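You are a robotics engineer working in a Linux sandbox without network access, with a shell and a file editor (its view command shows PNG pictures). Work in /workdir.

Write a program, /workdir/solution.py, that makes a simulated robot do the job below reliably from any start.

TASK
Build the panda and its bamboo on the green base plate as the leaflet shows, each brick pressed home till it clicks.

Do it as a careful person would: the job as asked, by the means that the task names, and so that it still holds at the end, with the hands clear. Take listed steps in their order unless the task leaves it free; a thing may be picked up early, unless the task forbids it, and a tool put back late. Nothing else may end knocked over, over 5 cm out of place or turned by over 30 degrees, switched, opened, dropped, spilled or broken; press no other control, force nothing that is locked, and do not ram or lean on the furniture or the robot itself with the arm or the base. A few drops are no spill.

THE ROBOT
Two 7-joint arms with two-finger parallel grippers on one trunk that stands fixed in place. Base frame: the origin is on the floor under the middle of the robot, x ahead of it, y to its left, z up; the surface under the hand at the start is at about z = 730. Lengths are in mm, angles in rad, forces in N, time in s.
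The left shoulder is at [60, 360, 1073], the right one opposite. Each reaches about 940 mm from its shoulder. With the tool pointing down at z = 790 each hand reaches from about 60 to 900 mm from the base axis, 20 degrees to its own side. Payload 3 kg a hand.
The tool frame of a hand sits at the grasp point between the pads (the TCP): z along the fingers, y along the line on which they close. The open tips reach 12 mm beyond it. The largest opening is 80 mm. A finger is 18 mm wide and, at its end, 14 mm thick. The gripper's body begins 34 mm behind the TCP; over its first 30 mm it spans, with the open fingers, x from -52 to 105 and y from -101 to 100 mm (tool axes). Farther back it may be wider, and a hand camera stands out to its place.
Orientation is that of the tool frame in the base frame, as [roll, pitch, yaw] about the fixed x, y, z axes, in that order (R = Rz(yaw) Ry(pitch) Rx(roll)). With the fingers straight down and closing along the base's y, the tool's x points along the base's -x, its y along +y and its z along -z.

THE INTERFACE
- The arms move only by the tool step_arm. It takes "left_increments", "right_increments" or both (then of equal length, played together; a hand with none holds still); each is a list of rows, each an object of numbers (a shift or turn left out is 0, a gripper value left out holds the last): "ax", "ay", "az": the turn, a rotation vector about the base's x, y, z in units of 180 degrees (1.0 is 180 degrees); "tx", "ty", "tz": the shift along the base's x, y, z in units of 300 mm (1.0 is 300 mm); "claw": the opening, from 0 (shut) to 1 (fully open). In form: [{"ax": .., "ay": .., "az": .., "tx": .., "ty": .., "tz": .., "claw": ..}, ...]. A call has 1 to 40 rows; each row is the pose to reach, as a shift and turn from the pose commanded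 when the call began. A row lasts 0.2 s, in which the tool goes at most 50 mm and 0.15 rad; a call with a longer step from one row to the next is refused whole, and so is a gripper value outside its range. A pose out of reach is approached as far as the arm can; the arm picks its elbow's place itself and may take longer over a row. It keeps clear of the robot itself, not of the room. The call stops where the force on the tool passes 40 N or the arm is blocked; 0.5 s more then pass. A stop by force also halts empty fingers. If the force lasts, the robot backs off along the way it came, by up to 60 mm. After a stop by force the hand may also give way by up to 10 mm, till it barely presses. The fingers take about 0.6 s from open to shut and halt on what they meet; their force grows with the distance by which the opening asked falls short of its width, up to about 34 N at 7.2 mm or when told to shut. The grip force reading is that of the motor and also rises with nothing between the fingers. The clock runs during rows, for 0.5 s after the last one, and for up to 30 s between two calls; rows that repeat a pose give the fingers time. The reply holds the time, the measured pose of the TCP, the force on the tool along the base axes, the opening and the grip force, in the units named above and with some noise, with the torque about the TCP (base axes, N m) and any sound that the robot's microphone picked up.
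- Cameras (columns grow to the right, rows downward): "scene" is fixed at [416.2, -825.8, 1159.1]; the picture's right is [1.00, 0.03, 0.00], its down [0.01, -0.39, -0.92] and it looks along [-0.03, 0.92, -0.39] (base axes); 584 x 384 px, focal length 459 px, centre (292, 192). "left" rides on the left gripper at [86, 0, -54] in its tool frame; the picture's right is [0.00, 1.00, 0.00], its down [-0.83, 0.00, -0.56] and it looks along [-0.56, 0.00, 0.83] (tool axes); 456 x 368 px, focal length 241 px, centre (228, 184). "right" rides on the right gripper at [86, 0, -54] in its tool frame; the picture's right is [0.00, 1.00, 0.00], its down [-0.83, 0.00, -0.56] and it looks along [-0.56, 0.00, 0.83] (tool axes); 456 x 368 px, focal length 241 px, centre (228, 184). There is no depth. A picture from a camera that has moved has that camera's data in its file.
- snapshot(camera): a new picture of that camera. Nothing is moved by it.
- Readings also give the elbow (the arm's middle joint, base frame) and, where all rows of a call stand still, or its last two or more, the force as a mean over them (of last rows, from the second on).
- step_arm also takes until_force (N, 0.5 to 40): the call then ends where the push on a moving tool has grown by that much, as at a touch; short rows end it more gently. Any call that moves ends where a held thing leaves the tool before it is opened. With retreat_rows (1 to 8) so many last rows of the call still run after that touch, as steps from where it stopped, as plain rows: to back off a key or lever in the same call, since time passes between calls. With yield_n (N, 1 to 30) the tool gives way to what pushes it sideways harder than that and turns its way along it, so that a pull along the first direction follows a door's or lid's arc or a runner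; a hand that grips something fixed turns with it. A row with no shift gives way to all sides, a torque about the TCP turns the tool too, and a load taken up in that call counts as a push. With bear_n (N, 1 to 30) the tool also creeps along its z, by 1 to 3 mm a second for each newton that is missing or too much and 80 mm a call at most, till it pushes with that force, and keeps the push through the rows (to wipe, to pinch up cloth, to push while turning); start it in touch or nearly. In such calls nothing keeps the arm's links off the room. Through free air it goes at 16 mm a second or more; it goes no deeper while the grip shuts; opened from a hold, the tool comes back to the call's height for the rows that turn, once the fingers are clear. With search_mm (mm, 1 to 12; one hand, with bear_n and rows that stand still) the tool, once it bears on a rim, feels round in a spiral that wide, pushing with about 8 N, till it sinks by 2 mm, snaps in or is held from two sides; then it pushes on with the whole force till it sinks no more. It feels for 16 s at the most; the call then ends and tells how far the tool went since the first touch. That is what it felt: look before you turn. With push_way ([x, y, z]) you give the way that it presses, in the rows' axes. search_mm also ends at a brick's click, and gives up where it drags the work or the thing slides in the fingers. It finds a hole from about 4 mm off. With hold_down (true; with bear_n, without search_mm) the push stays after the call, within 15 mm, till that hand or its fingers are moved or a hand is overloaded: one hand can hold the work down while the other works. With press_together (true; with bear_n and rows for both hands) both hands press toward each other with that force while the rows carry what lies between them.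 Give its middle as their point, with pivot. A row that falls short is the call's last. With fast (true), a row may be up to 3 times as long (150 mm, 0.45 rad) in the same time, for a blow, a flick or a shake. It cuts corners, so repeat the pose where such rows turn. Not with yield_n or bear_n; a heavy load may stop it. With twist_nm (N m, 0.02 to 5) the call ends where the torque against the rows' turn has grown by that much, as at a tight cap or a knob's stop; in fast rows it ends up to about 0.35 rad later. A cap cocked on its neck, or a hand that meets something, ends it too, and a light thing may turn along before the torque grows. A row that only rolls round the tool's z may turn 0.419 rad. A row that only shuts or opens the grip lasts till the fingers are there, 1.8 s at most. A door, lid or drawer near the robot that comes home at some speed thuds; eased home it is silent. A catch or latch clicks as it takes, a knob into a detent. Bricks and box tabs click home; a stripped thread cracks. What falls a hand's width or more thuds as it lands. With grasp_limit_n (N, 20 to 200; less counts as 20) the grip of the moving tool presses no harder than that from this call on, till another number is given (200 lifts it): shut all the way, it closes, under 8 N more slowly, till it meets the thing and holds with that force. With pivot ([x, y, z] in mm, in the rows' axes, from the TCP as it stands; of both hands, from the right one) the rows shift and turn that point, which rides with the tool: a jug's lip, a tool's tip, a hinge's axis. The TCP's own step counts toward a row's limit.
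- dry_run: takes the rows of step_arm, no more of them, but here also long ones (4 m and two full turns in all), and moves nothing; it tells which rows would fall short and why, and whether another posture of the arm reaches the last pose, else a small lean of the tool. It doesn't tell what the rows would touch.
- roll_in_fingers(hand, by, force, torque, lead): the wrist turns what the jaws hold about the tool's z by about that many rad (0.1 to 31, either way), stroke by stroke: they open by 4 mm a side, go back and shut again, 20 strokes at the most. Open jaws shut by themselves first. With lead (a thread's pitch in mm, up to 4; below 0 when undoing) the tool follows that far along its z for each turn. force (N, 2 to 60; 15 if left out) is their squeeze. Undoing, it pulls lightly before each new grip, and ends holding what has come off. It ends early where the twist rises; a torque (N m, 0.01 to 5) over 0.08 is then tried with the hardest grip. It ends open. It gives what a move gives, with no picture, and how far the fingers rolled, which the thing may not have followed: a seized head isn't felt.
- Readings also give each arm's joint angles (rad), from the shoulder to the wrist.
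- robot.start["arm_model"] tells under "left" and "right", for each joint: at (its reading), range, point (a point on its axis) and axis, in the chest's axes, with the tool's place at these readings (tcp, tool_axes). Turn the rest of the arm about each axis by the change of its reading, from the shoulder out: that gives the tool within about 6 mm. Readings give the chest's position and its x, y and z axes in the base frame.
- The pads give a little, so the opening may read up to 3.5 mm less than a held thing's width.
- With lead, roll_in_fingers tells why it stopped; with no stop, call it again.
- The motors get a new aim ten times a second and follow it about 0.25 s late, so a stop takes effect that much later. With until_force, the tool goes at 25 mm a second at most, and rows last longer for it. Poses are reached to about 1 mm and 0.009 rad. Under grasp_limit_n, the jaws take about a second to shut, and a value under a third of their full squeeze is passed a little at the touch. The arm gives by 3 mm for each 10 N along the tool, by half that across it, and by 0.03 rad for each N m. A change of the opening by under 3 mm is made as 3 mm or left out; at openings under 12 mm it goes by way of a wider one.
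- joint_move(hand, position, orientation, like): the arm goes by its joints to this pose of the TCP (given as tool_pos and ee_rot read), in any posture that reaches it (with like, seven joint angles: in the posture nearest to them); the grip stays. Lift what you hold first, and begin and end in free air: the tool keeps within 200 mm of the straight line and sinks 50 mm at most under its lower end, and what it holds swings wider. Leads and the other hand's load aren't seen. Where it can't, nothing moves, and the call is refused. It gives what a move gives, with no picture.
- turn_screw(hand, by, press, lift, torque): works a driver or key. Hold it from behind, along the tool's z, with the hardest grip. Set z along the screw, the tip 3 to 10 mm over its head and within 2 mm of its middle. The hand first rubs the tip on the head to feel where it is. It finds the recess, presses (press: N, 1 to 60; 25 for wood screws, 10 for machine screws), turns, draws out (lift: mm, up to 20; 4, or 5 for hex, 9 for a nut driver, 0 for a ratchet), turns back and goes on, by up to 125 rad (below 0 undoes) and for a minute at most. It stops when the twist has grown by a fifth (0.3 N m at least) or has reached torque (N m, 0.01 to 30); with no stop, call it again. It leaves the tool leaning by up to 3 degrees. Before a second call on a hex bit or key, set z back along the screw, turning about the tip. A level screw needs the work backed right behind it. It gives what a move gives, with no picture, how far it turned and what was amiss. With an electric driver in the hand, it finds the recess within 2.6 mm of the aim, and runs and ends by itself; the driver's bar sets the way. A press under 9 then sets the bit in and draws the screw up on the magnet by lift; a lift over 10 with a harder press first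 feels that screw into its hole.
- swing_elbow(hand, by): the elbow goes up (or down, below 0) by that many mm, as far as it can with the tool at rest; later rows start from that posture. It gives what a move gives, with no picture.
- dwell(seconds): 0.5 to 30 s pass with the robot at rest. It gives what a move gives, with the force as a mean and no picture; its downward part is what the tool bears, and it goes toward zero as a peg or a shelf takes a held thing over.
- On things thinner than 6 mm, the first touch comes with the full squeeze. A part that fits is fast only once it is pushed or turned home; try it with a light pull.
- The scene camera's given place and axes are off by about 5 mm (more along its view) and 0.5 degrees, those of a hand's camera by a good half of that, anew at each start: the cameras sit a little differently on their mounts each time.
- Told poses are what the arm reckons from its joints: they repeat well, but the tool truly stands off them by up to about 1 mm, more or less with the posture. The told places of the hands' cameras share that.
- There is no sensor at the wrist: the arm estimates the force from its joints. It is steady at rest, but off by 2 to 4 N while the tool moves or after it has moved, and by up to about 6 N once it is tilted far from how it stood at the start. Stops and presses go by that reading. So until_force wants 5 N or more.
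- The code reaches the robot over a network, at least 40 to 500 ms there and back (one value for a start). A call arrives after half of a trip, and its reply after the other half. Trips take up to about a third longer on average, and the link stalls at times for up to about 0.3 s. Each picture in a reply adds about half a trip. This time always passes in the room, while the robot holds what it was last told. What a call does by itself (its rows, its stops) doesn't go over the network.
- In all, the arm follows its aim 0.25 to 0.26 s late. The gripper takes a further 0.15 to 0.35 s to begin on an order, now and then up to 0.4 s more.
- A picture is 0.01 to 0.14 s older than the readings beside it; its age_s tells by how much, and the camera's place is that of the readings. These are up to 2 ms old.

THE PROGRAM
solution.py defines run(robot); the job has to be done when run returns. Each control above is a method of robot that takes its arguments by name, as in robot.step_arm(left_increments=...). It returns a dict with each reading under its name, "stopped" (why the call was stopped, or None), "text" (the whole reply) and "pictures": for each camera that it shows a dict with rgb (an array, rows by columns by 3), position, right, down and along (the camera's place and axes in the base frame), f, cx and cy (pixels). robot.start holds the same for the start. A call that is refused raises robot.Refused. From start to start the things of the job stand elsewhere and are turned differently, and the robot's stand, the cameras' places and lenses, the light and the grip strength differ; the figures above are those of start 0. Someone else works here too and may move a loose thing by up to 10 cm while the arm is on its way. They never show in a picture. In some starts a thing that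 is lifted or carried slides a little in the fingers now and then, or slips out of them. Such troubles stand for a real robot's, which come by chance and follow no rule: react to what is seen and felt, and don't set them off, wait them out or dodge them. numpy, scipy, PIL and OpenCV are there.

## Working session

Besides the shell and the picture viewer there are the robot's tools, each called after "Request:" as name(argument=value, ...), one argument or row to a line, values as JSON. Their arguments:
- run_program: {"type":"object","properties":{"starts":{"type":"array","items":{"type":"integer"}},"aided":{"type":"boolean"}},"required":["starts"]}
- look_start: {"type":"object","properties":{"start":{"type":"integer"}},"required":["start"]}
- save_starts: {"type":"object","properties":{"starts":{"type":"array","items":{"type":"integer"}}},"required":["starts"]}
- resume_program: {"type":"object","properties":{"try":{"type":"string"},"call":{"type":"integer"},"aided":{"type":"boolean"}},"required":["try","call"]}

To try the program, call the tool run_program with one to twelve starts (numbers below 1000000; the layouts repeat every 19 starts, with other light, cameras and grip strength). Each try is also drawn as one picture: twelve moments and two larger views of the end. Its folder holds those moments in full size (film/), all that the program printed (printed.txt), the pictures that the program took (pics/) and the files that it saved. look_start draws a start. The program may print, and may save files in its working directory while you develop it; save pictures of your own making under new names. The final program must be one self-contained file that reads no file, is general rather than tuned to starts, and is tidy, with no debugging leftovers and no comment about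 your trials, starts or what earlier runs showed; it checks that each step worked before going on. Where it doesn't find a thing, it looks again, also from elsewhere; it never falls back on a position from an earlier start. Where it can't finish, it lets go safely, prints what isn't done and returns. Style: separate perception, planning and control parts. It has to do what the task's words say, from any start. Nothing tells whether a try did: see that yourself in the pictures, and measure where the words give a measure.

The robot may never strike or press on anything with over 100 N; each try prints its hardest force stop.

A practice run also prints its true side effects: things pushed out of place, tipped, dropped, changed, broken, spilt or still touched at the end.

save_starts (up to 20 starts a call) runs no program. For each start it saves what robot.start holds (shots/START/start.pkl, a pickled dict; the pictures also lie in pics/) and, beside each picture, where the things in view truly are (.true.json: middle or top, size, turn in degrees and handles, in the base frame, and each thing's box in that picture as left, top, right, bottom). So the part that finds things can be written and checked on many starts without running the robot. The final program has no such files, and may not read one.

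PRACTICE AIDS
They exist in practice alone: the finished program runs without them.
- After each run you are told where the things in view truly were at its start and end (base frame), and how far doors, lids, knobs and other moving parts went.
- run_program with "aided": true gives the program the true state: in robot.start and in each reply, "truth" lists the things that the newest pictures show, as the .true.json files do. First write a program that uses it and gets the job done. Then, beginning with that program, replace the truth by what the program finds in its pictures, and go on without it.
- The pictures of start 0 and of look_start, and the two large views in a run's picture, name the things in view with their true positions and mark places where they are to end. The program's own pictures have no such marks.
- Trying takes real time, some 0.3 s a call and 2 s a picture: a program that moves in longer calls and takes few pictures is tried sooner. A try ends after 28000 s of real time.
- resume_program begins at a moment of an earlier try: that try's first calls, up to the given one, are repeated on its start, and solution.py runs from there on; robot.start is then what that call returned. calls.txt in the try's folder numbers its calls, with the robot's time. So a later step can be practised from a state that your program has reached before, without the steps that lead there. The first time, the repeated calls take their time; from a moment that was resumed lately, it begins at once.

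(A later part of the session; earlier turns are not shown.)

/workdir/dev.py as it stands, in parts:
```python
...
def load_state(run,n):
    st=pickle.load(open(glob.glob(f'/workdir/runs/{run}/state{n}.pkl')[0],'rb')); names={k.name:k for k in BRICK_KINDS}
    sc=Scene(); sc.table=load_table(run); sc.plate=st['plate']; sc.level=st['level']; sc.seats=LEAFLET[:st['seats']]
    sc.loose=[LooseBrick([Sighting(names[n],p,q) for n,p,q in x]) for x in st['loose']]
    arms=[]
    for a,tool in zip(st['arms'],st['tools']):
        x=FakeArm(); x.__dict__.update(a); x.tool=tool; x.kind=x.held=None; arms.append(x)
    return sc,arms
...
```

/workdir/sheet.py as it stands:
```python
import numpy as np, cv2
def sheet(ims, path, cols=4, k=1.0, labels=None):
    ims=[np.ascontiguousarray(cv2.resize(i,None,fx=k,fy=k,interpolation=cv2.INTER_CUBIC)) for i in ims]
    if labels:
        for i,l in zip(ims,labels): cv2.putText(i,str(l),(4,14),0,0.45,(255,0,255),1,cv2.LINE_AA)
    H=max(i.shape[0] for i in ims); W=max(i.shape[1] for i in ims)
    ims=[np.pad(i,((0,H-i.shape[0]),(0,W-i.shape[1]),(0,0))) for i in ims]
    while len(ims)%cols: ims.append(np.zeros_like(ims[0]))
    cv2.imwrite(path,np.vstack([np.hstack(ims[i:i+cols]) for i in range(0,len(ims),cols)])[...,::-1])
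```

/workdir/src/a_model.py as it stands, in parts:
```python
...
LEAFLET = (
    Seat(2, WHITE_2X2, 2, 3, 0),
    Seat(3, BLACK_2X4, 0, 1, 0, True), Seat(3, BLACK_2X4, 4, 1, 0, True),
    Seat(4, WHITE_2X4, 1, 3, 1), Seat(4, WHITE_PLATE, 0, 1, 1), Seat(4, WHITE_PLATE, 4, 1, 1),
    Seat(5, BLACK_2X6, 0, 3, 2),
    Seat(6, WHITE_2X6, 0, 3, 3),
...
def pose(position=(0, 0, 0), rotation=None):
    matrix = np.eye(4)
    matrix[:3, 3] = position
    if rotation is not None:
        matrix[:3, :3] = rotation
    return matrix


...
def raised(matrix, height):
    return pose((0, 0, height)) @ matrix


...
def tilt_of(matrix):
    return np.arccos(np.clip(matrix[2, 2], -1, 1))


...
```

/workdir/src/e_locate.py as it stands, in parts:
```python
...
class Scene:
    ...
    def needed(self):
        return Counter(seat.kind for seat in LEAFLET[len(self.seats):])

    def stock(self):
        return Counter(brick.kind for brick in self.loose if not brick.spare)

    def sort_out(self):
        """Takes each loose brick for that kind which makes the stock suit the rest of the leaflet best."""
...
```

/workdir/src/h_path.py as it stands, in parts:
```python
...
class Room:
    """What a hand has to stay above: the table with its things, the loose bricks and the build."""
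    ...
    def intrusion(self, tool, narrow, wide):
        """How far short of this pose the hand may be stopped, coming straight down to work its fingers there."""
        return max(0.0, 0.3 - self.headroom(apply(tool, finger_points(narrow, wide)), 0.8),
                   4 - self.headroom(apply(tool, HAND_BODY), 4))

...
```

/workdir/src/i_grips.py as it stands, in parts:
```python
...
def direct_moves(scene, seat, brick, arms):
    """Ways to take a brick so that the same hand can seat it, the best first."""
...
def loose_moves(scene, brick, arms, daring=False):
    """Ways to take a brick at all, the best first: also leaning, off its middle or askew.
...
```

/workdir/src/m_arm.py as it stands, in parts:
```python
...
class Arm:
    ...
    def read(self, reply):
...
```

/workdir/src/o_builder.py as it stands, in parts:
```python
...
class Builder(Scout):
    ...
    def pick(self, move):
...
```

```bash
cd /workdir && cat src/e_locate.py src/d_table.py
```

```text
# ======================================================================================
# Perception: close looks at a loose brick, a held brick and the build
# ======================================================================================

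X, Y, Z, ABOUT_X, ABOUT_Y, ABOUT_Z = np.eye(6)
SURE = 3.0                  # the quality of a sighting from close by


def middle_of(kind, placed):
    return apply(placed, (0, 0, kind.height / 2))


def is_aslant(placed):
    return tilt_of(placed) > 0.04


def settle_loose(views, table, kind, guess, search=False):
    """The kind's best fit to the views among its resting poses near the guess."""
    model, fits = loose_model(kind), []
    for rest in table.resting_poses(kind, guess):
        start = rest
        if search:
            start = best_match(views[0], model, rest, [(X, 8), (Y, 8), (0.03 * ABOUT_Z, 5)], middle_of(kind, rest))
        aslant = is_aslant(rest)
        spread = [4, 4, 2, 0.06, 0.06, 0.1] if aslant else [4, 4, 0.3, 0.002, 0.002, 0.1]
        fit = fit_pose(model, views, start, spread)
        fits.append(fit._replace(support=fit.support - 0.03 * aslant))
    return max(fits, key=lambda fit: fit.support)


def identify_loose(view, maps, table, brick):
    """The likeliest kind and pose of a brick in a close view of the place where it was sighted; None if it isn't there."""
    options = []
    for kind, sighting in brick.sightings.items():
        fit = settle_loose([view], table, kind, sighting.pose, search=True)
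        outline = outline_quality(view, maps, kind, fit.pose)[0]
        if fit.support + outline / 4 > 0.55:
            options.append((fit.support + outline / 2 + 0.04 * (kind == brick.kind), Sighting(kind, fit.pose, SURE)))
    return max(options, key=lambda option: option[0], default=(0, None))[1]


def locate_held(view, kind, held):
    """The fit of the brick between the fingers. It may slide and turn in the plane of the pads; a thin plate also cocks.

    One picture hardly tells its distance, so it counts as only sunk or risen unless another pose fits clearly better.
    """
    model, expected = loose_model(kind), view.tool @ held
    axes = np.kron(np.eye(2), flat_pose(0, 0, 0, yaw_of(view.tool))[:3, :3])
    nothing = np.zeros_like(view.hidden)

    def fit_from(guess, sideways, pitch):
        spread = np.array([sideways, 0.5, 2, 0.05 if is_thin(kind) else 0.006, pitch, 0.006])
        return fit_pose(model, [view], guess, axes @ np.diag(spread ** -2.0) @ axes.T, hidden=nothing)

    middle = middle_of(kind, expected)
    ray = unit(middle - view.eye)
    sweeps = [(np.r_[1.5 * ray, 0, 0, 0], 6), (np.r_[0.6 * np.cross(ray, view.tool[:3, 1]), 0, 0, 0], 16),
              (axes @ ABOUT_Y * 0.05, 6)]
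    turned = fit_from(best_match(view, model, expected, sweeps, middle, nothing), 2, 0.05)
    shifted = fit_from(nudged(expected, np.r_[middle_of(kind, turned.pose) - middle, 0, 0, 0]), 2, 0.001)
    sunk = fit_from(best_match(view, model, expected, [(0.5 * Z, 20)], middle, nothing), 0.35, 0.001)
    still = fit_from(expected, 0.35, 0.001)
    return max((still, 0.0), (sunk, 0.02), (shifted, 0.08), (turned, 0.12), key=lambda pair: pair[0].support - pair[1])[0]


def edge_support(view, model, placed, chosen, hidden=None):
    """The share of the chosen points in sight that lie on an edge, and their number."""
    index = model.seen(view, placed, hidden)
    index = index[chosen[index]]
    if not len(index):
        return 0.0, 0
    offset, distinct = nearest_edges(view, *model.image_edges(view, placed, index)[1:], model.glint[index], 1.0)
    return float((distinct * np.exp(-0.5 * offset ** 2)).mean()), len(index)


def is_on_grid(view, model, placed, hidden=None):
    """A plate's studs also fit a whole pitch to the side. Tells whether its outline fits best at this pose."""
    outlines = [edge_support(view, model, placed @ pose(PITCH * np.array(shift)), model.group == model.BOX, hidden)[0]
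                for shift in ((0, 0, 0), (1, 0, 0), (-1, 0, 0), (0, 1, 0), (0, -1, 0))]
    return outlines[0] > max(outlines[1:]) - 0.05


def locate_plate(view, maps, plate):
    """The fit of the bare base plate in a view whose camera is only roughly known, or None."""
    model, spread, ray = edge_model(build_blocks(())), [8, 8, 8, 0.03, 0.03, 0.03], np.r_[unit(plate[:3, 3] - view.eye), 0, 0, 0]
    fits = []
    for radius, step in ((30, 4.5), (8, 2.5), (5, 1.5)):
        matches = [slide_to_match(view, model, nudged(plate, step * (farther * ray + 0.006 * yaw * ABOUT_Z)), radius, maps["green"])
                   for farther, yaw in product(range(-4, 5), (-1, 0, 1))]
        _, plate = max(matches, key=lambda match: match[0])
        fits.append(fit_pose(model, [view], fit_pose(model, [view], plate, spread).pose, spread))
    return max((fit for fit in fits if fit.support > 0.5 and is_on_grid(view, model, fit.pose)),
               key=lambda fit: fit.support, default=None)


def locate_build(view, seats, plate, hidden=None):
    """The fit of the base plate with the bricks on it, or None where it isn't within some mm of that pose."""
    model = edge_model(build_blocks(seats))
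    guess = best_match(view, model, plate, [(X, 5), (Y, 5), (0.0125 * ABOUT_Z, 4)], plate[:3, 3], hidden)
    fit = fit_pose(model, [view], guess, [3, 3, 1, 0.002, 0.002, 0.03], hidden=hidden)
    return fit if fit.support > 0.42 and is_on_grid(view, model, fit.pose, hidden) else None


def search_build(view, seats, plate, hidden=None):
    """The fit of the build anywhere in the view, or None."""
    model = edge_model(build_blocks(seats))
    matches = [slide_to_match(view, model, plate @ flat_pose(0, 0, 0, yaw), 130, hidden=hidden)
               for yaw in np.arange(-1.5, 1.5, 0.05)]
    guesses = [slide_to_match(view, model, guess, 25, hidden=hidden)[1] for _, guess in sorted(matches, key=lambda m: -m[0])[:6]]
    return max(filter(None, (locate_build(view, seats, guess, hidden) for guess in guesses)),
               key=lambda fit: fit.support, default=None)


def hangs(view, seats, resting, carried, pivot, hidden):
    """Whether the build has come along with the hand, perhaps sagging about the pivot, rather than stayed at rest."""
    model = edge_model(build_blocks(seats))
    sweeps = [(X, 1), (Y, 1), (Z, 1), (0.02 * ABOUT_X, 4), (0.02 * ABOUT_Y, 4)]
    lifted = fit_pose(model, [view], best_match(view, model, carried, sweeps, pivot, hidden), [1, 1, 1, 0.02, 0.02, 0.01], hidden=hidden)
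    stayed = locate_build(view, seats, resting, hidden)
    rise = apply(lifted.pose @ inverse(resting), pivot)[2] - pivot[2]
    return rise > 4 and (stayed is None or lifted.support > stayed.support)


# ======================================================================================
# Perception: a brick that lies anyhow
# ======================================================================================

@lru_cache(maxsize=None)
def attitudes(kind, most_tilt):
    """Rotations that cover the ways in which a brick may lie."""
    step, rotations = np.pi / 8, []
    for tilt in np.arange(0, most_tilt + 0.01, step):
        count = max(1, round(symmetry(kind) / step * np.sin(tilt)))
        yaws = np.arange(0, 2 * np.pi if np.sin(tilt) > 0.1 else symmetry(kind), min(0.26, 0.8 / kind.length))
        for way, yaw in product(np.arange(count) * symmetry(kind) / count, yaws):
            rotations.append(Rotation.from_euler("zxz", (way, tilt, yaw)).as_matrix())
    return rotations


def locate_stray(looks, kind, place, most_tilt, could_lie):
    """The likeliest sighting of a brick near a place, from close views, or None. could_lie tells which poses can be."""
    model, (view, maps), views = loose_model(kind), looks[0], [view for view, _ in looks]
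    size = full_size(kind)
    radius = int((0.2 * size[0] + 14) * view.focal / np.linalg.norm(place - view.eye))
    matches = [slide_to_match(view, model, pose(place, rotation) @ pose((0, 0, -size[2] / 2)), radius, maps[kind.colour], anchor=place)
               for rotation in attitudes(kind, most_tilt)]
    sightings = []
    for _, guess in sorted(matches, key=lambda match: -match[0])[:40]:
        middle = middle_of(kind, guess)
        guess = best_match(views[1], model, guess, [(np.r_[1.5 * unit(middle - view.eye), 0, 0, 0], 12)], middle)
        fit = fit_pose(model, views, guess, [5, 5, 5, 0.2, 0.2, 0.2], reaches=(4, 3, 2.5, 1.8, 1.5, 1.2, 0.9, 0.7, 0.7))
        if could_lie(kind, fit.pose):
            outline = np.mean([outline_quality(*look, kind, fit.pose)[0] for look in looks])
            sightings.append(((fit.support - 0.2) * fit.count * (0.5 + outline), Sighting(kind, fit.pose, fit.support + outline / 2)))
    return max(sightings, key=lambda pair: pair[0], default=(0, None))[1]


# ======================================================================================
# Perception: what is known of the scene
# ======================================================================================

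class LooseBrick:
    """A brick on the table, with a sighting for each kind that it may be. A tumbled one doesn't stand flat on the table."""

    def __init__(self, sightings, tumbled=False):
        self.sightings = {s.kind: s for s in sightings}
        self.kind, self.pose, self.quality = max(sightings, key=lambda s: s.quality)
        self.tumbled = tumbled
        self.spare = False      # the leaflet has no use for it, so it may not be what it seems

    def corners(self):
        return apply(self.pose, loose_model(self.kind).corners())

    def overlaps(self, other):
        return any((np.abs(apply(inverse(a.pose), b.pose[:3, 3])[:2]) < half_size(a.kind) + 4).all()
                   for a, b in ((self, other), (other, self)))


class Scene:
    """The table, the loose bricks, and the base plate with the bricks seated so far."""

    def __init__(self):
        self.level = TABLE_LEVEL + MAT_THICKNESS
        self.table = None
        self.plate = None
        self.seats = ()
        self.loose = []

    def find_plate(self, looks):
        found = [sightings[0] for view, maps in looks for sightings in find_bricks(view, maps, [BASE_PLATE], self.level)]
        best = max(found, key=lambda sighting: sighting.quality, default=None)
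        if best is None or best.quality < 1.0:
            return False
        self.set_plate(best.pose)
        return True

    def set_plate(self, placed):
        self.plate = flat_pose(*placed[:2, 3], self.level, yaw_of(placed))

    def needed(self):
        return Counter(seat.kind for seat in LEAFLET[len(self.seats):])

    def stock(self):
        return Counter(brick.kind for brick in self.loose if not brick.spare)

    def sort_out(self):
        """Takes each loose brick for that kind which makes the stock suit the rest of the leaflet best."""
        needed = list(self.needed().elements())
        gains = np.array([[brick.sightings[kind].quality if kind in brick.sightings else 0.0 for kind in needed]
                          for brick in self.loose]).reshape(len(self.loose), len(needed))
        uses = dict(zip(*linear_sum_assignment(gains, maximize=True)))
        for index, brick in enumerate(self.loose):
            brick.spare = index not in uses or gains[index, uses[index]] == 0
            if not brick.spare:
                brick.kind, brick.pose, brick.quality = brick.sightings[needed[uses[index]]]

    def build_outline(self, view, colour=None):
        """Mask of the build, or of its parts of one colour."""
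        model, mask = edge_model(build_blocks(self.seats)), np.zeros_like(view.hidden)
        for index, block in enumerate(model.blocks):
            if colour in (None, block.colour):
                mask |= view.outline(apply(self.plate, model.corners(index)), grow=2)
        return mask

    def take_stock(self, looks):
        """Finds the upright bricks in these views of the table."""
        sighted = []
        for view, maps in looks:
            build = self.build_outline(view)
            maps["brick"] = np.float32(build)
            outside = {name: values * (1 - build) for name, values in maps.items()}
            for sightings in find_bricks(view, outside, BRICK_KINDS, self.level - 1, lambda at: self.table.within_mat(at) > -150):
                best = sightings[0]
                if best.quality > 1.05:
                    sighted.append(LooseBrick([s for s in sightings if s.quality > best.quality - 0.35
                                               or s.kind.length == best.kind.length]))
                    maps["brick"] += view.outline(sighted[-1].corners(), grow=3) * (best.quality > 1.15)
        bricks = []
        for brick in sorted(sighted, key=lambda brick: -brick.quality):
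            if not any(brick.overlaps(other) for other in bricks):
                bricks.append(brick)
        views = [view for view, _ in looks]
        self.loose = [LooseBrick([Sighting(s.kind, fit.pose, s.quality + fit.support) for s in brick.sightings.values()
                                  for fit in [settle_loose(views, self.table, s.kind, s.pose)]]) for brick in bricks]

    def forget_gone(self, looks):
        """Drops from the stock the bricks in whose places these views show bare table."""
        def is_gone(brick):
            bare = []
            for view, maps in looks:
                if view.shows(view.project(brick.corners())).all():
                    bare.append((maps["mat"] + maps["wood"])[cv2.erode(view.outline(brick.corners()), disc(1)) > 0].mean())
            return bool(bare) and min(bare) > 0.5
        self.loose = [brick for brick in self.loose if not is_gone(brick)]

    def stray_places(self, looks, kind, near, reach):
        """Places within reach where the views show the kind's colour though no known brick is there, the likeliest first."""
        model = edge_model(build_blocks(self.seats))
        flat = self.table.places[::2, ::2].reshape(-1, 2)
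        flat = flat[(np.linalg.norm(flat - near[:2], axis=1) < reach) & (self.table.within_mat(flat) > -130)]
        by_build = (np.abs((flat - self.plate[:2, 3]) @ self.plate[:2, :2]) < half_size(BASE_PLATE) + 30).all(1)
        highest = np.where(by_build, model.high[:, 2].max() + 30, 6 + full_size(kind)[0] / 2)
        points = np.concatenate([np.c_[flat, np.full(len(flat), self.level + z)][z <= highest] for z in range(4, 180, 6)])
        evidence, witnesses = np.zeros(len(points)), np.zeros(len(points))
        for view, maps in looks:
            known = self.build_outline(view, kind.colour) | view.hidden
            for brick in self.loose:
                known |= view.outline(brick.corners(), grow=2)
            unexplained = stray_patches(view, maps, kind, known, self.level)
            pixels = view.project(points)
            shown = view.shows(pixels, known)
            evidence[shown] += cv2.GaussianBlur(unexplained, (0, 0), 2)[tuple(np.round(pixels[shown]).astype(int).T[::-1])]
            witnesses += shown
        score = evidence / (witnesses + 0.5)
        score *= np.where(self.table.tops(points, 6) > self.table.table_level, 0.6, 1)
        places, size = [], full_size(kind)[0]
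        while len(points) and score.max() > 0.3 and len(places) < 12:
            apart = np.linalg.norm(points - points[score.argmax()], axis=1)
            place = points[(apart < size) & (score > 0.8 * score.max())].mean(0)
            places.append((np.linalg.norm(place[:2] - near[:2]) / 1500 - score.max(), place))
            score[np.linalg.norm(points[:, :2] - place[:2], axis=1) < 0.6 * size + 20] = 0
            score[apart < 12] = 0
        return [place for _, place in sorted(places, key=lambda pair: pair[0])]

    def perches(self, kind):
        """Places spread over the build at which a brick could have come to rest."""
        places = []
        for stud in apply(self.plate, edge_model(build_blocks(self.seats)).studs) + (0, 0, STUD_HEIGHT + full_size(kind)[2] / 2):
            if all(np.linalg.norm((stud - place) * (1, 1, 2)) > 2 * PITCH - 1 for place in places):
                places.append(stud)
        return places
# ======================================================================================
# Perception: the table, and the cameras' mounts
# ======================================================================================

TABLE_LEVEL = 730.0
MAT_THICKNESS = 6.0
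LOW_THING_HEIGHT = 45.0
LEAFLET_SLOPE = np.tan(np.radians(60))


class TableMap:
    """The mat's outline and the heights of whatever else stands on the table, carved from the views."""

    CELL = 3.0
    ORIGIN = np.array([100.0, -850.0])
    SHAPE = (340, 570)

    def __init__(self, looks, mat_level):
        self.mat_level, self.table_level = mat_level, mat_level - MAT_THICKNESS
        self.places = self.ORIGIN + self.CELL * np.dstack(np.mgrid[:self.SHAPE[0], :self.SHAPE[1]])
        self._widened = {}
        self._find_mat(looks)
        self._carve(looks)

    def _read(self, view, image, level):
        pixels = view.project(np.dstack([self.places, np.full(self.SHAPE, level)]))
        return cv2.remap(image, pixels.astype(np.float32), None, cv2.INTER_LINEAR)

    def _find_mat(self, looks):
        mat = sum(self._read(view, maps["mat"], self.mat_level) for view, maps in looks)
        wood = sum(self._read(view, maps["wood"], self.mat_level) for view, maps in looks)
        mask = cv2.morphologyEx(np.uint8(mat > wood + 0.3), cv2.MORPH_OPEN, np.ones((7, 7), np.uint8))
        _, labels, stats, _ = cv2.connectedComponentsWithStats(mask, connectivity=4)
        points = self.places[labels == 1 + stats[1:, cv2.CC_STAT_AREA].argmax()]
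        middle, size, degrees = cv2.minAreaRect(points.astype(np.float32))
        self.mat_pose = flat_pose(*middle, self.mat_level, np.radians(degrees))
        self.mat_half = np.array(size) / 2 + self.CELL / 2

    def within_mat(self, points):
        """How far inside the mat's edge the points lie; below 0 outside."""
        points = np.asarray(points, float)
        local = (points[..., :2] - self.mat_pose[:2, 3]) @ self.mat_pose[:2, :2]
        return (self.mat_half - np.abs(local)).min(-1)

    def ground(self, points, margin=0.0):
        return np.where(self.within_mat(points) > -margin, self.mat_level, self.table_level)

    def _carve(self, looks):
        """A place is free from the height at which some camera sees bare table through it."""
        bare = []
        for view, maps in looks:
            pixels = np.dstack(np.meshgrid(np.arange(view.rgb.shape[1]), np.arange(view.rgb.shape[0])))
            on_mat = self.within_mat(view.on_level(pixels, self.mat_level)) > -8
            mask = np.uint8(maps["wood"] + maps["mat"] * on_mat + maps.get("brick", 0) > 0.5)
            mask = cv2.morphologyEx(mask, cv2.MORPH_CLOSE, np.ones((4, 4), np.uint8))
            bare.append(np.float32(cv2.morphologyEx(mask, cv2.MORPH_OPEN, np.ones((7, 7), np.uint8))))
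        height = np.full(self.SHAPE, 300.0)
        for level in np.r_[240:80:-20, 80:-1:-8]:
            free = sum(self._read(view, mask, self.table_level + level) for (view, _), mask in zip(looks, bare)) > 0.5
            height[free] = level
        _, labels, stats, _ = cv2.connectedComponentsWithStats(np.uint8(height == 0))
        top = np.zeros(self.SHAPE, np.uint8)
        cv2.fillConvexPoly(top, cv2.convexHull(cv2.findNonZero(np.uint8(labels == 1 + stats[1:, cv2.CC_STAT_AREA].argmax()))), 1)
        self.top = top > 0
        behind = np.maximum.accumulate(self.top, axis=0)
        on_mat = self.within_mat(self.places) > 4
        height[~behind | on_mat | ~np.maximum.accumulate(on_mat.any(1))[:, None]] = 0
        # What the views can't bound is taken to rise no more steeply than the leaflet on its stand.
        depth = cv2.distanceTransform(np.uint8(height > 0), cv2.DIST_L2, 5) * self.CELL
        self.height = np.minimum(height, np.maximum(LOW_THING_HEIGHT, LEAFLET_SLOPE * depth + 8))

    def clear(self, points):
        """Takes back what was held to be a thing beside the mat, where a brick with these corners is."""
        middle = points[:, :2].mean(0)
        self.height[np.linalg.norm(self.places - middle, axis=2) < np.linalg.norm(points[:, :2] - middle, axis=1).max() + 12] = 0
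        self._widened.clear()

    def resting_poses(self, kind, placed):
        """The ways in which an upright brick may lie here: flat on the mat or table, or aslant over the mat's edge."""
        (x, y, _), yaw = placed[:3, 3], yaw_of(placed)
        corners = self.within_mat(apply(flat_pose(x, y, 0, yaw), box_corners((*-half_size(kind), 0), (*half_size(kind), 0))))
        middle = self.within_mat((x, y))
        poses = []
        if middle > -8:
            poses.append(flat_pose(x, y, self.mat_level, yaw))
        if corners.max() < 8:
            poses.append(flat_pose(x, y, self.table_level, yaw))
        if middle < 8 and corners.max() > -5:
            inward = np.array([self.within_mat((x + 1, y)) - middle, self.within_mat((x, y + 1)) - middle, 0])
            slope = MAT_THICKNESS / max(-corners.min(), 16)
            level = self.table_level + slope * (middle - corners.min())
            poses.append(nudged(flat_pose(x, y, level, yaw), np.r_[0, 0, 0, slope * np.cross(inward, (0, 0, 1))]))
        return poses

    def tops(self, points, margin):
        """The level of the highest thing beside the mat that comes within the margin of each point."""
        cells = round(margin / self.CELL)
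        if cells not in self._widened:
            self._widened[cells] = cv2.dilate(self.height, disc(cells))
        index = np.round((points[:, :2] - self.ORIGIN) / self.CELL).astype(int).clip(0, np.array(self.SHAPE) - 1)
        return self.table_level + self._widened[cells][tuple(index.T)]


def solve_mount(shots, mount, level):
    """The camera's true pose on the hand, and the base plate's pose, from fits of the plate in several views.

    The plate lies flat at the level that the hand has felt. The third result tells how badly the views agree.
    """
    slack = np.diag([0.3, 0.3, 0.3, 0.0015, 0.0015, 0.001]) ** 2
    seen = [(view.tool, inverse(view.camera) @ fit.pose,
             np.linalg.cholesky(np.linalg.inv(np.linalg.inv(fit.information) + slack)).T) for view, fit in shots]

    def unpack(values):
        return mount @ nudged(np.eye(4), values[:6]), flat_pose(values[6], values[7], level, values[8])

    def misses(values):
        trial, plate = unpack(values)
        rows = [weight @ difference(tool @ trial @ local, plate) for tool, local, weight in seen]
        return np.concatenate(rows + [values[:6] / [4, 4, 8, 0.008, 0.008, 0.008]])
    first = shots[0][1].pose
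    solution = least_squares(misses, np.r_[np.zeros(6), first[:2, 3], yaw_of(first)], loss="soft_l1", x_scale="jac")
    return *unpack(solution.x), solution.cost
```

```bash
cd /workdir && cat debug.py; cat dev.py; cat mk.sh; cat st; ls; ls runs 2>/dev/null | tail -5
```

```text
# ---------------- development logging (not part of the final program) ----------------
import pickle, sys, time, zlib
np.set_printoptions(precision=1, suppress=True, linewidth=200)
_K = np.array([1, 1, 1, 1e3, 1e3, 1e3])
_S = dict(t=0, views=[], b=None, calls=0, ctx=None)
_LOG = open('log.txt', 'w')
def log(*a):
    print('%6.1f' % _S['t'], *a, file=_LOG); _LOG.flush()
def _wrap(owner, name, after):
    f = owner[name] if isinstance(owner, dict) else getattr(owner, name)
    def g(*a, **k):
        r = f(*a, **k); after(r, *a, **k); return r
    owner.__setitem__(name, g) if isinstance(owner, dict) else setattr(owner, name, g)
def _read(arm, reply):
    _S['t'] = reply['time']
    if _S.get('t0') == 0: _S['t0'] = _S['t']
    if _S['t'] > _S.get('t0', 1e9) + _S.get('patience', 420): raise SystemExit('seat takes too long')
    if reply.get('heard'): log('   HEARD', reply['heard'])
    if reply.get('heard') and 'pop' in reply['heard']: log('   text', [l for l in reply['text'].split('\n') if 'pop' in l or 'click' in l])
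    if reply.get('stopped') and 'as much as was asked' not in reply['stopped']: log('   STOP', reply['stopped'][:200])
_read0 = Arm.read
Arm.read = lambda a, r: (_read(a, r), _read0(a, r))[1]
def _look(v, arm):
    sc = _S['b'].scene
    v.n = len(_S['views']); _S['views'].append(v.n)
    with open('views.pkl', 'ab') as f:
        pickle.dump(dict(n=v.n, png=cv2.imencode('.png', v.rgb)[1], f=v.focal, cx=v.centre[0] + .5, cy=v.centre[1] + .5, tool=v.tool, mount=arm.mount, opening=arm.opening, side=arm.side,
            by=sys._getframe(2).f_code.co_name, kind=arm.kind and arm.kind.name, held=arm.held, plate=sc.plate, seats=len(sc.seats), level=sc.level, tint=arm.tint, t=_S['t']), f)
_wrap(Arm, 'look', _look)
_wrap(Arm, 'reaches', lambda r, arm, *g: r or log('   unreachable', arm.side, [(x[:3, 3], round(np.degrees(unwound(arm, x)[6] - easy_yaw(arm, x[:3, 3]))), round(180 - np.degrees(tilt_of(x))), round(float(strain(arm, x)), 1)) for x in g], _S.get('text', '')[27:150]))
def _feel(r, arm, targets, step, force, opening=None):
    target = targets[-1]
    log('   feel', force, 'touch' if r else 'free', 'left', (arm.tool - target)[:3, 3], 'F', arm.force, 'w', arm.opening, *_rel(arm))
def _rel(arm):
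    if arm.kind and _S['ctx'] is not None:
        d = inverse(_S['fit'] @ seat_pose(_S['ctx'])) @ arm.tool @ arm.held
        if np.abs(d[:3, 3]).max() < 50:
            R = _S['fit'] @ seat_pose(_S['ctx']); R = flat_pose(0, 0, 0, yaw_of(arm.tool))[:3, :3].T @ R[:3, :3]
            return 'rel', R @ d[:3, 3], np.r_[(R @ d[:3, 2])[:2], wrapped(yaw_of(d), np.pi / 2)] * 1e3
    return ()
_wrap(Arm, 'feel_along', _feel)
_wrap(Arm, 'set_fingers', lambda r, arm, o: log('   fingers', o, arm.opening))
G = globals()
_wrap(G, 'identify_loose', lambda s, v, m, t, b: log(' #%d identify' % v.n, b.kind.name, '->', *([s.kind.name if s.kind != b.kind else '', s.pose[:3, 3], difference(s.pose, b.pose) * _K] if s else ['NONE'])))
_wrap(G, 'locate_held', lambda f, v, k, h: log(' #%d held' % v.n, '%.2f' % f.support, difference(inverse(v.tool) @ f.pose, h) * _K))
def _build(f, v, seats, plate, *a, **k):
    if f: _S['fit'] = f.pose
    log(' #%d build' % v.n, f and '%.2f' % f.support, f and difference(f.pose, plate) * _K)
_locate_build0 = locate_build
_wrap(G, 'locate_build', _build)
_wrap(G, 'solve_mount', lambda r, shots, m, l: log('mount', [round(f.support, 2) for _, f in shots], difference(inverse(m) @ r[0], np.eye(4)) * _K, r[1][:3, 3], np.degrees(yaw_of(r[1])), 'discord %.1f' % r[2]))
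_wrap(Scene, 'take_stock', lambda r, sc, looks: log('stock', len(sc.loose), 'of', 19 - len(sc.seats), *['%s(%d %d %d q%.1f%s)' % (b.kind.name[0].upper() + b.kind.name[-9:-6] + 'p' * (b.kind.height < 9), *b.pose[:3, 3], b.quality, ' t%d' % np.degrees(tilt_of(b.pose)) if is_aslant(b.pose) else '') for b in sc.loose]))
_wrap(Builder, 'choose_move', lambda r, b, seat: r and log(' move', r.arm.side, r.brick.kind.name, 'direct' if r.place is not None else 'RELOCATE', r.pick[:3, 3], 'w', r.width, 'lean', round(180 - np.degrees(tilt_of(r.pick))), 'up', r.up))
_wrap(Builder, 'explore', lambda r, b: pickle.dump(b.scene.table.__dict__ | {'places': None, '_widened': {}}, open('table.pkl', 'wb')))
_fit_brick = Builder.fill
def _state(b):
    sc = b.scene
    return dict(calls=_S['calls'], arms=[{k: getattr(a, k) for k in ('side', 'sign', 'shoulder', 'aim', 'mount', 'tint', 'parked')} for a in b.arms],
        tools=[a.tool for a in b.arms], openings=[a.opening for a in b.arms], level=sc.level, plate=sc.plate, seats=len(sc.seats),
        loose=[[(s.kind.name, s.pose, s.quality) for s in x.sightings.values()] for x in sc.loose])
def _fb(self, seat):
    pickle.dump(_state(self), open('state%d.pkl' % LEAFLET.index(seat), 'wb')); _S['setbacks'] = 0
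    _S['t0'] = _S['t']; _S['ctx'] = seat; _S['fit'] = self.scene.plate; log('== seat', LEAFLET.index(seat), seat.kind.name, 'cpu %.0f' % time.process_time(), time.strftime('%H:%M:%S'), 'call', _S['calls']); _fit_brick(self, seat)
Builder.fill = _fb
_init = Setback.__init__
def _sb(self, m):
    log('SETBACK', m); _init(self, m); _S['setbacks'] = _S.get('setbacks', 0) + 1
    if _S['setbacks'] > _S.get('limit', 6): raise SystemExit('too many setbacks')
Setback.__init__ = _sb
_binit = Builder.__init__
class _Counted:
    def __init__(self, robot): self._r = robot
    def __getattr__(self, name):
        f = getattr(self._r, name)
        if name in ('start', 'Refused'): return f
        def g(*a, **k):
            _S['calls'] += 1; r = f(*a, **k); _S['text'] = r['text']
            if name != 'step_arm' and r.get('heard'): log('   HEARD in', name, r['heard'])
            return r
        return g
def _bi(self, robot): _S['b'] = self; _binit(self, _Counted(robot))
Builder.__init__ = _bi
def _played(r, arm, poses, opening=None, **k):
    if sys._getframe(2).f_code.co_name in ('press_held', 'lower_onto', 'press'): log('   ', sys._getframe(2).f_code.co_name, arm.force, *_rel(arm))
_wrap(Arm, 'play', _played)
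_wrap(G, 'search_build', lambda f, v, s, p, h=None: log(' #%d SEARCH' % v.n, f and difference(f.pose, p) * _K))
_release = Builder.release
def _rel2(self, arm):
    sc = self.scene
    if self.has_clicked() and arm.kind and _S['ctx'] in sc.seats and _S.get('truth', 0):
        v = arm.look(); f = _locate_build0(v, sc.seats[:-1], sc.plate, arm.hidden_with_load(v))
        if f:
            true = min((inverse(arm.tool) @ f.pose @ l for l in seat_poses(_S['ctx'])), key=lambda h: np.abs(difference(h, arm.held)[3:]).max())
            log(' #%d TRUE-held' % v.n, '%.2f' % f.support, difference(true, arm.held) * _K, 'vs pick', difference(true, _S['picked'])[:3])
    _release(self, arm)
Builder.release = _rel2
_wrap(Builder, 'pick', lambda r, b, m: _S.__setitem__('picked', m.arm.held))
_wrap(Scene, 'stray_places', lambda r, sc, looks, kind, near, reach: log(' strays', kind.name, [v.n for v, _ in looks], 'near', near, reach, *r[:5]))
_wrap(G, 'locate_stray', lambda r, looks, kind, place, tilt, could: log('  stray fit', kind.name, place, r and ('%.2f' % r.quality, middle_of(kind, r.pose), 'z', r.pose[:3, 2] * 10)))
_wrap(Scout, 'examine', lambda r, b, kind, place, on_build=False: log(' EXAMINE', r, on_build))
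_wrap(G, 'hangs', lambda r, v, *a: log(' #%d HANGS' % v.n, r))
_wrap(Builder, 'press_with_fingertips', lambda r, b, arm, kind, home, along, force: log('   tipheight %.1f' % r, kind.name, along, dict(b.sounds)))
_wrap(G, 'laying', lambda r, kind, held, width, up: log('   laying', up, r[1], 'lean', round(180 - np.degrees(tilt_of(r[0]))), (r[0] @ held)[:3, 2] * 10))
_wrap(Builder, 'build', lambda r, b: log('== seat 19 end 2x2 x'))
import glob, pickle, time
exec(''.join(open(f).read() for f in sorted(glob.glob('/workdir/src/[a-y]_*.py'))))
from sheet import sheet
np.set_printoptions(precision=2,suppress=True,linewidth=170)
def told_camera(p):
    M=np.stack([p['right'],p['down'],p['along']],1); U,_,V=np.linalg.svd(M)
    return pose(p['position'],U@V)
def draw(view, items, k=4, crop=None, pad=12):
    im=cv2.resize(view.rgb,None,fx=k,fy=k,interpolation=cv2.INTER_CUBIC)
    allp=[]
    for it in items:
        m,T=it[:2]; idx=m.seen(view,T,it[2] if len(it)>2 else None)
        px=view.project(apply(T,m.points[idx])); allp.append(px)
        for q,g in zip((px+0.5)*k-0.5,m.group[idx]):
            cv2.circle(im,(int(q[0]*16),int(q[1]*16)),16,[(255,0,0),(255,255,0),(255,0,255),(0,255,255)][g],-1,cv2.LINE_AA,4)
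    if crop is True:
        a=np.concatenate(allp); lo=np.maximum(a.min(0)-pad,0).astype(int)*k; hi=(a.max(0)+pad).astype(int)*k
        return im[lo[1]:hi[1],lo[0]:hi[0]]
    if crop: return im[crop[1]*k:crop[3]*k,crop[0]*k:crop[2]*k]
    return im
def kind_of(name):
    n=name.replace('two','2').replace('-by-','x').replace('four','4').replace('six','6').replace('one','1').replace('building ','')
    return next((k for k in globals().values() if isinstance(k,Kind) and k.name==n),ORANGE_2X2)
def truth_pose(t):
    k=kind_of(t['name']); return flat_pose(t['centre'][0],t['centre'][1],t['centre'][2]-(k.height+4.2)/2-0.3,np.radians(t['yaw']))
KINDS=[k for k in list(globals().values()) if isinstance(k,Kind)]
def make_view(p,mount=None,grow=8):
    v=View(p,p['tool'],inverse(p['tool'])@told_camera(p) if mount is None else mount)
    for h in finger_hulls(p['opening']): v.hidden|=v.outline(apply(p['tool'],h),grow)
    return v
def paint(maps):
    C=dict(mat=(0,0,160),wood=(110,80,30),green=(0,255,0),orange=(255,140,0),white=(255,255,255),black=(255,0,255))
    return np.clip(sum(maps[k][...,None]*np.array(c) for k,c in C.items()),0,255).astype(np.uint8)
def load_views(run):
    out=[]
    with open(glob.glob(f'/workdir/runs/{run}/views.pkl')[0],'rb') as f:
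        while True:
            try: out.append(pickle.load(f))
            except EOFError: break
    return out
def view_of(d):
    v=View(dict(rgb=cv2.imdecode(d['png'],1),f=d['f'],cx=d['cx'],cy=d['cy']),d['tool'],d['mount'])
    for h in finger_hulls(d['opening']): v.hidden|=v.outline(apply(d['tool'],h),3)
    v.d=d; v.kind=d['kind'] and next(k for k in KINDS if k.name==d['kind']); v.held=d['held']
    return v
def load_table(run):
    t=TableMap.__new__(TableMap); t.__dict__=pickle.load(open(glob.glob(f'/workdir/runs/{run}/table.pkl')[0],'rb'))
    t.places = t.ORIGIN + t.CELL * np.dstack(np.mgrid[:t.SHAPE[0], :t.SHAPE[1]]); return t
class FakeArm: pass
def load_state(run,n):
    st=pickle.load(open(glob.glob(f'/workdir/runs/{run}/state{n}.pkl')[0],'rb')); names={k.name:k for k in BRICK_KINDS}
    sc=Scene(); sc.table=load_table(run); sc.plate=st['plate']; sc.level=st['level']; sc.seats=LEAFLET[:st['seats']]
    sc.loose=[LooseBrick([Sighting(names[n],p,q) for n,p,q in x]) for x in st['loose']]
    arms=[]
    for a,tool in zip(st['arms'],st['tools']):
        x=FakeArm(); x.__dict__.update(a); x.tool=tool; x.kind=x.held=None; arms.append(x)
    return sc,arms
def map_image(sc,k=2):
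    t=sc.table; im=np.zeros(t.SHAPE+(3,),np.uint8); im[t.top]=(70,50,20); im[t.within_mat(t.places)>0]=(40,60,110)
    h=t.height>0; im[h]=cv2.applyColorMap(np.uint8(np.clip(t.height*2.5,0,255)),cv2.COLORMAP_JET)[...,::-1][h]
    im=cv2.resize(im,None,fx=k,fy=k,interpolation=cv2.INTER_NEAREST)
    for c in [b.corners() for b in sc.loose]+[apply(sc.plate,loose_model(BASE_PLATE).corners())]:
        cv2.polylines(im,[cv2.convexHull(np.int32(((c[:,:2]-t.ORIGIN)/3*k)[:,::-1]))],True,(255,255,255))
    return im[:270*k][::-1,::-1]
#!/bin/bash
# mk.sh [final]: builds solution.py from src
cd /workdir
python3 - "$1" <<'PY'
import glob,sys
s='\n\n\n'.join(open(f).read().strip('\n') for f in sorted(glob.glob('src/[a-y]_*.py')))+'\n'
if sys.argv[1]!='final': s+=open('debug.py').read()
if sys.argv[1] not in ('','final'): s+=open(sys.argv[1]).read()
open('solution.py','w').write(s)
PY
mkdir -p /tmp/imp && cd /tmp/imp && python3 -c "import runpy; runpy.run_path('/workdir/solution.py')" && python3 -m pyflakes /workdir/solution.py 2>/dev/null | head
#!/usr/bin/env python3
# st RUN: one line for each seat
import sys,glob,re
for d in sorted(glob.glob(f'/workdir/runs/{sys.argv[1]}*')):
    print(d.split('/')[-1]); out=None; t0=0
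    for l in open(d+'/log.txt'):
        l=re.sub(r'\s+',' ',l).replace('[ ','[').replace('. ',' ').replace('.]',']').replace(' ]',']')
        w=l.split()
        if '== seat' in l:
            if out and (len(sys.argv)>2 or not re.fullmatch(r'.{5,8} [LR]( slid\([^)]*\))?( CLICK)? p\([^)]*\)( r\S+)*( CLICK)?( r\S+)?',out)): print(out,'%ds'%(float(w[0])-t0))
            t0=float(w[0]); out=f'{w[3]:>2} {w[4][0].upper()}{w[5]}{"p"*(w[6]=="plate")}'
        elif out is None: continue
        elif w[1]=='move': out+=' '+w[2][0].upper()+('' if 'direct' in l else '-reloc')
        elif w[1]=='feel':
            m=re.search(r'rel \[(\S+) (\S+) (\S+)\]',l)
            if w[2]=='35': out+=' r'+m[3] if m else ' r?'
            elif not m and float(w[2])>26: out+=' tip'
            elif m and w[2] not in('7','5'): out+=' p(%s %s %s)'%m.groups()
            elif m and w[3]=='touch' and w[2]=='7': out+=' met'+m[3]
            elif w[2]=='5': out+=' down'
        elif w[1]=='HEARD': out+=' '+' '.join(w[2:]).upper()
        elif 'TRUE-held' in l:
            m=re.search(r'held (\S+) \[(\S+) (\S+) (\S+)',l); out+=' T%s(%s %s %s)'%m.groups()
        elif len(w)>2 and w[2]=='held':
            m=re.search(r'held (\S+) \[(\S+) (\S+) (\S+) (\S+) (\S+)',l)
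            if abs(float(m[2]))>.5 or abs(float(m[4]))>1.3 or abs(float(m[6]))>9: out+=' slid(%s %s %s)'%(m[2],m[4],m[6])
        elif 'SETBACK' in l: out+=' !'+' '.join(w[2:])[4:28]
        elif 'EXAMINE' in l: out+=' EX'+w[2][0]
        elif 'HANGS' in l: out+=' HANG'+w[3][0]
        elif 'tipheight' in l: out+=w[2]
        elif 'NONE' in l: out+=' NONE'
        elif 'SEARCH' in l: out+=' SEARCH'
    print(out)
base.py
debug.py
dev.py
exp1.py
exp2.py
exp3.py
hs.py
lg
mk.sh
pics
res.py
runs
sheet.py
shots
solution.py
src
st
start0
t.py
t2.py
v
x_head.py
x_press.py
x_q.py
x_reach.py
x_res.py
023_start7
023_start8
023_start9
024_start7
025_start7
```

```bash
cd /workdir && cat > t.py <<'EOF'
exec(open('dev.py').read())
import sys
for run,seat in (('023_start10',7),('023_start13',6),('023_start11',9),('023_start12',6),('023_start5',0),('023_start8',17)):
    import os
    sts=sorted(int(f.split('state')[1][:-4]) for f in glob.glob(f'runs/{run}/state*.pkl'))
    n=min(seat,sts[-1]) if sts else None
    if n is None: print(run,'no state'); continue
    if run in('023_start10','023_start11'): n=sts[-1]
    sc,arms=load_state(run,n)
    sc.sort_out()
    st=LEAFLET[n]
    print(run,n,st.kind.name,[(b.kind.name,b.pose[:2,3].round()) for b in sc.loose if b.spare], sc.needed()-sc.stock())
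    for b in sc.loose:
        if b.kind==st.kind and not b.spare:
            t=time.time()
            d=list(islice(direct_moves(sc,st,b,arms),3)); l=list(islice(loose_moves(sc,b,arms),3)); t1=time.time(); dl=list(islice(loose_moves(sc,b,arms,True),3))
            f=lambda m:(m.arm.side,m.pick[:3,3].round(),round(180-np.degrees(tilt_of(m.pick))),round(Room(sc,b).intrusion(raised(m.pick,45),0,m.opening),1))
            print('  ',b.pose[:3,3],'direct',[f(m) for m in d],'\n     loose',[f(m) for m in l],'\n     daring',[f(m) for m in dl],'%.1f %.1f'%(t1-t,time.time()-t1))
EOF
python3 t.py
```

```text
023_start10 13 white 2x6 brick [] Counter()
   [ 724.39 -489.88  736.68] direct [] 
     loose [('right', array([ 719., -517.,  761.]), 34, 0.0)] 
     daring [('right', array([ 723., -490.,  756.]), 10, 0.0), ('right', array([ 723., -490.,  756.]), 10, 0.0), ('right', array([ 725., -478.,  756.]), 10, 0.0)] 0.3 0.3
023_start13 6 black 2x6 brick [] Counter()
   [706.81 111.82 736.51] direct [('left', array([707., 112., 756.]), 0, 0.0), ('left', array([702., 111., 756.]), 0, 0.0), ('left', array([711., 112., 756.]), 0, 0.0)] 
     loose [('left', array([707., 112., 756.]), 0, 0.0), ('left', array([708., 112., 758.]), 12, 0.0), ('left', array([706., 112., 758.]), 12, 0.0)] 
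     daring [('left', array([707., 112., 756.]), 0, 0.0), ('left', array([707., 112., 756.]), 0, 0.0), ('left', array([708., 112., 758.]), 12, 0.0)] 0.2 0.1
023_start11 12 white 1x2 brick [] Counter()
   [240.48 385.67 735.63] direct [('right', array([240., 390., 755.]), 0, 0.0), ('right', array([240., 389., 757.]), 12, 0.0), ('right', array([240., 388., 757.]), 16, 0.0)] 
     loose [('left', array([243., 386., 758.]), 24, 0.0), ('right', array([240., 386., 755.]), 0, 0.0), ('right', array([240., 386., 755.]), 0, 0.0)] 
     daring [('left', array([243., 386., 758.]), 24, 0.0), ('right', array([240., 386., 755.]), 0, 0.0), ('right', array([240., 386., 755.]), 0, 0.0)] 0.2 0.1
023_start12 6 black 2x6 brick [('black 1x2 brick', array([531., 446.])), ('black 1x2 brick', array([711., 454.]))] Counter()
   [448.77   3.4  736.14] direct [('left', array([449.,   3., 756.]), 0, 0.0), ('left', array([449.,   3., 756.]), 0, 0.0), ('left', array([449.,  -1., 756.]), 0, 0.0)] 
     loose [('left', array([449.,   3., 756.]), 0, 0.0), ('right', array([449.,   3., 756.]), 0, 0.0), ('left', array([449.,   2., 757.]), 12, 0.0)] 
     daring [('left', array([449.,   3., 756.]), 0, 0.0), ('right', array([449.,   3., 756.]), 0, 0.0), ('left', array([449.,   2., 757.]), 12, 0.0)] 0.2 0.1
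023_start5 0 white 2x2 brick [('white 2x2 brick', array([710., -95.]))] Counter()
   [ 297.67 -160.78  736.83] direct [('right', array([ 298., -161.,  756.]), 0, 0.0), ('right', array([ 298., -161.,  756.]), 0, 0.0), ('right', array([ 298., -161.,  756.]), 0, 0.0)] 
     loose [('right', array([ 298., -161.,  756.]), 0, 0.0), ('right', array([ 298., -161.,  756.]), 0, 0.0), ('right', array([ 298., -161.,  756.]), 0, 0.0)] 
     daring [('right', array([ 298., -161.,  756.]), 0, 0.0), ('right', array([ 298., -161.,  756.]), 0, 0.0), ('right', array([ 298., -161.,  756.]), 0, 0.0)] 0.3 0.2
   [369.24 580.66 730.8 ] direct [('left', array([369., 581., 750.]), 0, 0.0), ('left', array([369., 581., 750.]), 0, 0.0), ('left', array([369., 581., 750.]), 0, 0.0)] 
     loose [('left', array([369., 581., 750.]), 0, 0.0), ('left', array([364., 579., 750.]), 0, 0.0), ('left', array([375., 583., 750.]), 0, 0.0)] 
     daring [('left', array([369., 581., 750.]), 0, 0.0), ('left', array([364., 579., 750.]), 0, 0.0), ('left', array([375., 583., 750.]), 0, 0.0)] 0.2 0.1
023_start8 17 orange 2x2 brick [('black 1x2 brick', array([528., 443.]))] Counter()
   [420.7  378.41 735.1 ] direct [] 
     loose [('left', array([421., 382., 754.]), 10, 0.0), ('left', array([421., 380., 754.]), 6, 0.0), ('left', array([421., 379., 755.]), 2, 0.0)] 
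     daring [('left', array([421., 382., 754.]), 10, 0.0), ('left', array([421., 380., 754.]), 6, 0.0), ('left', array([421., 379., 755.]), 2, 0.0)] 0.4 0.4
```

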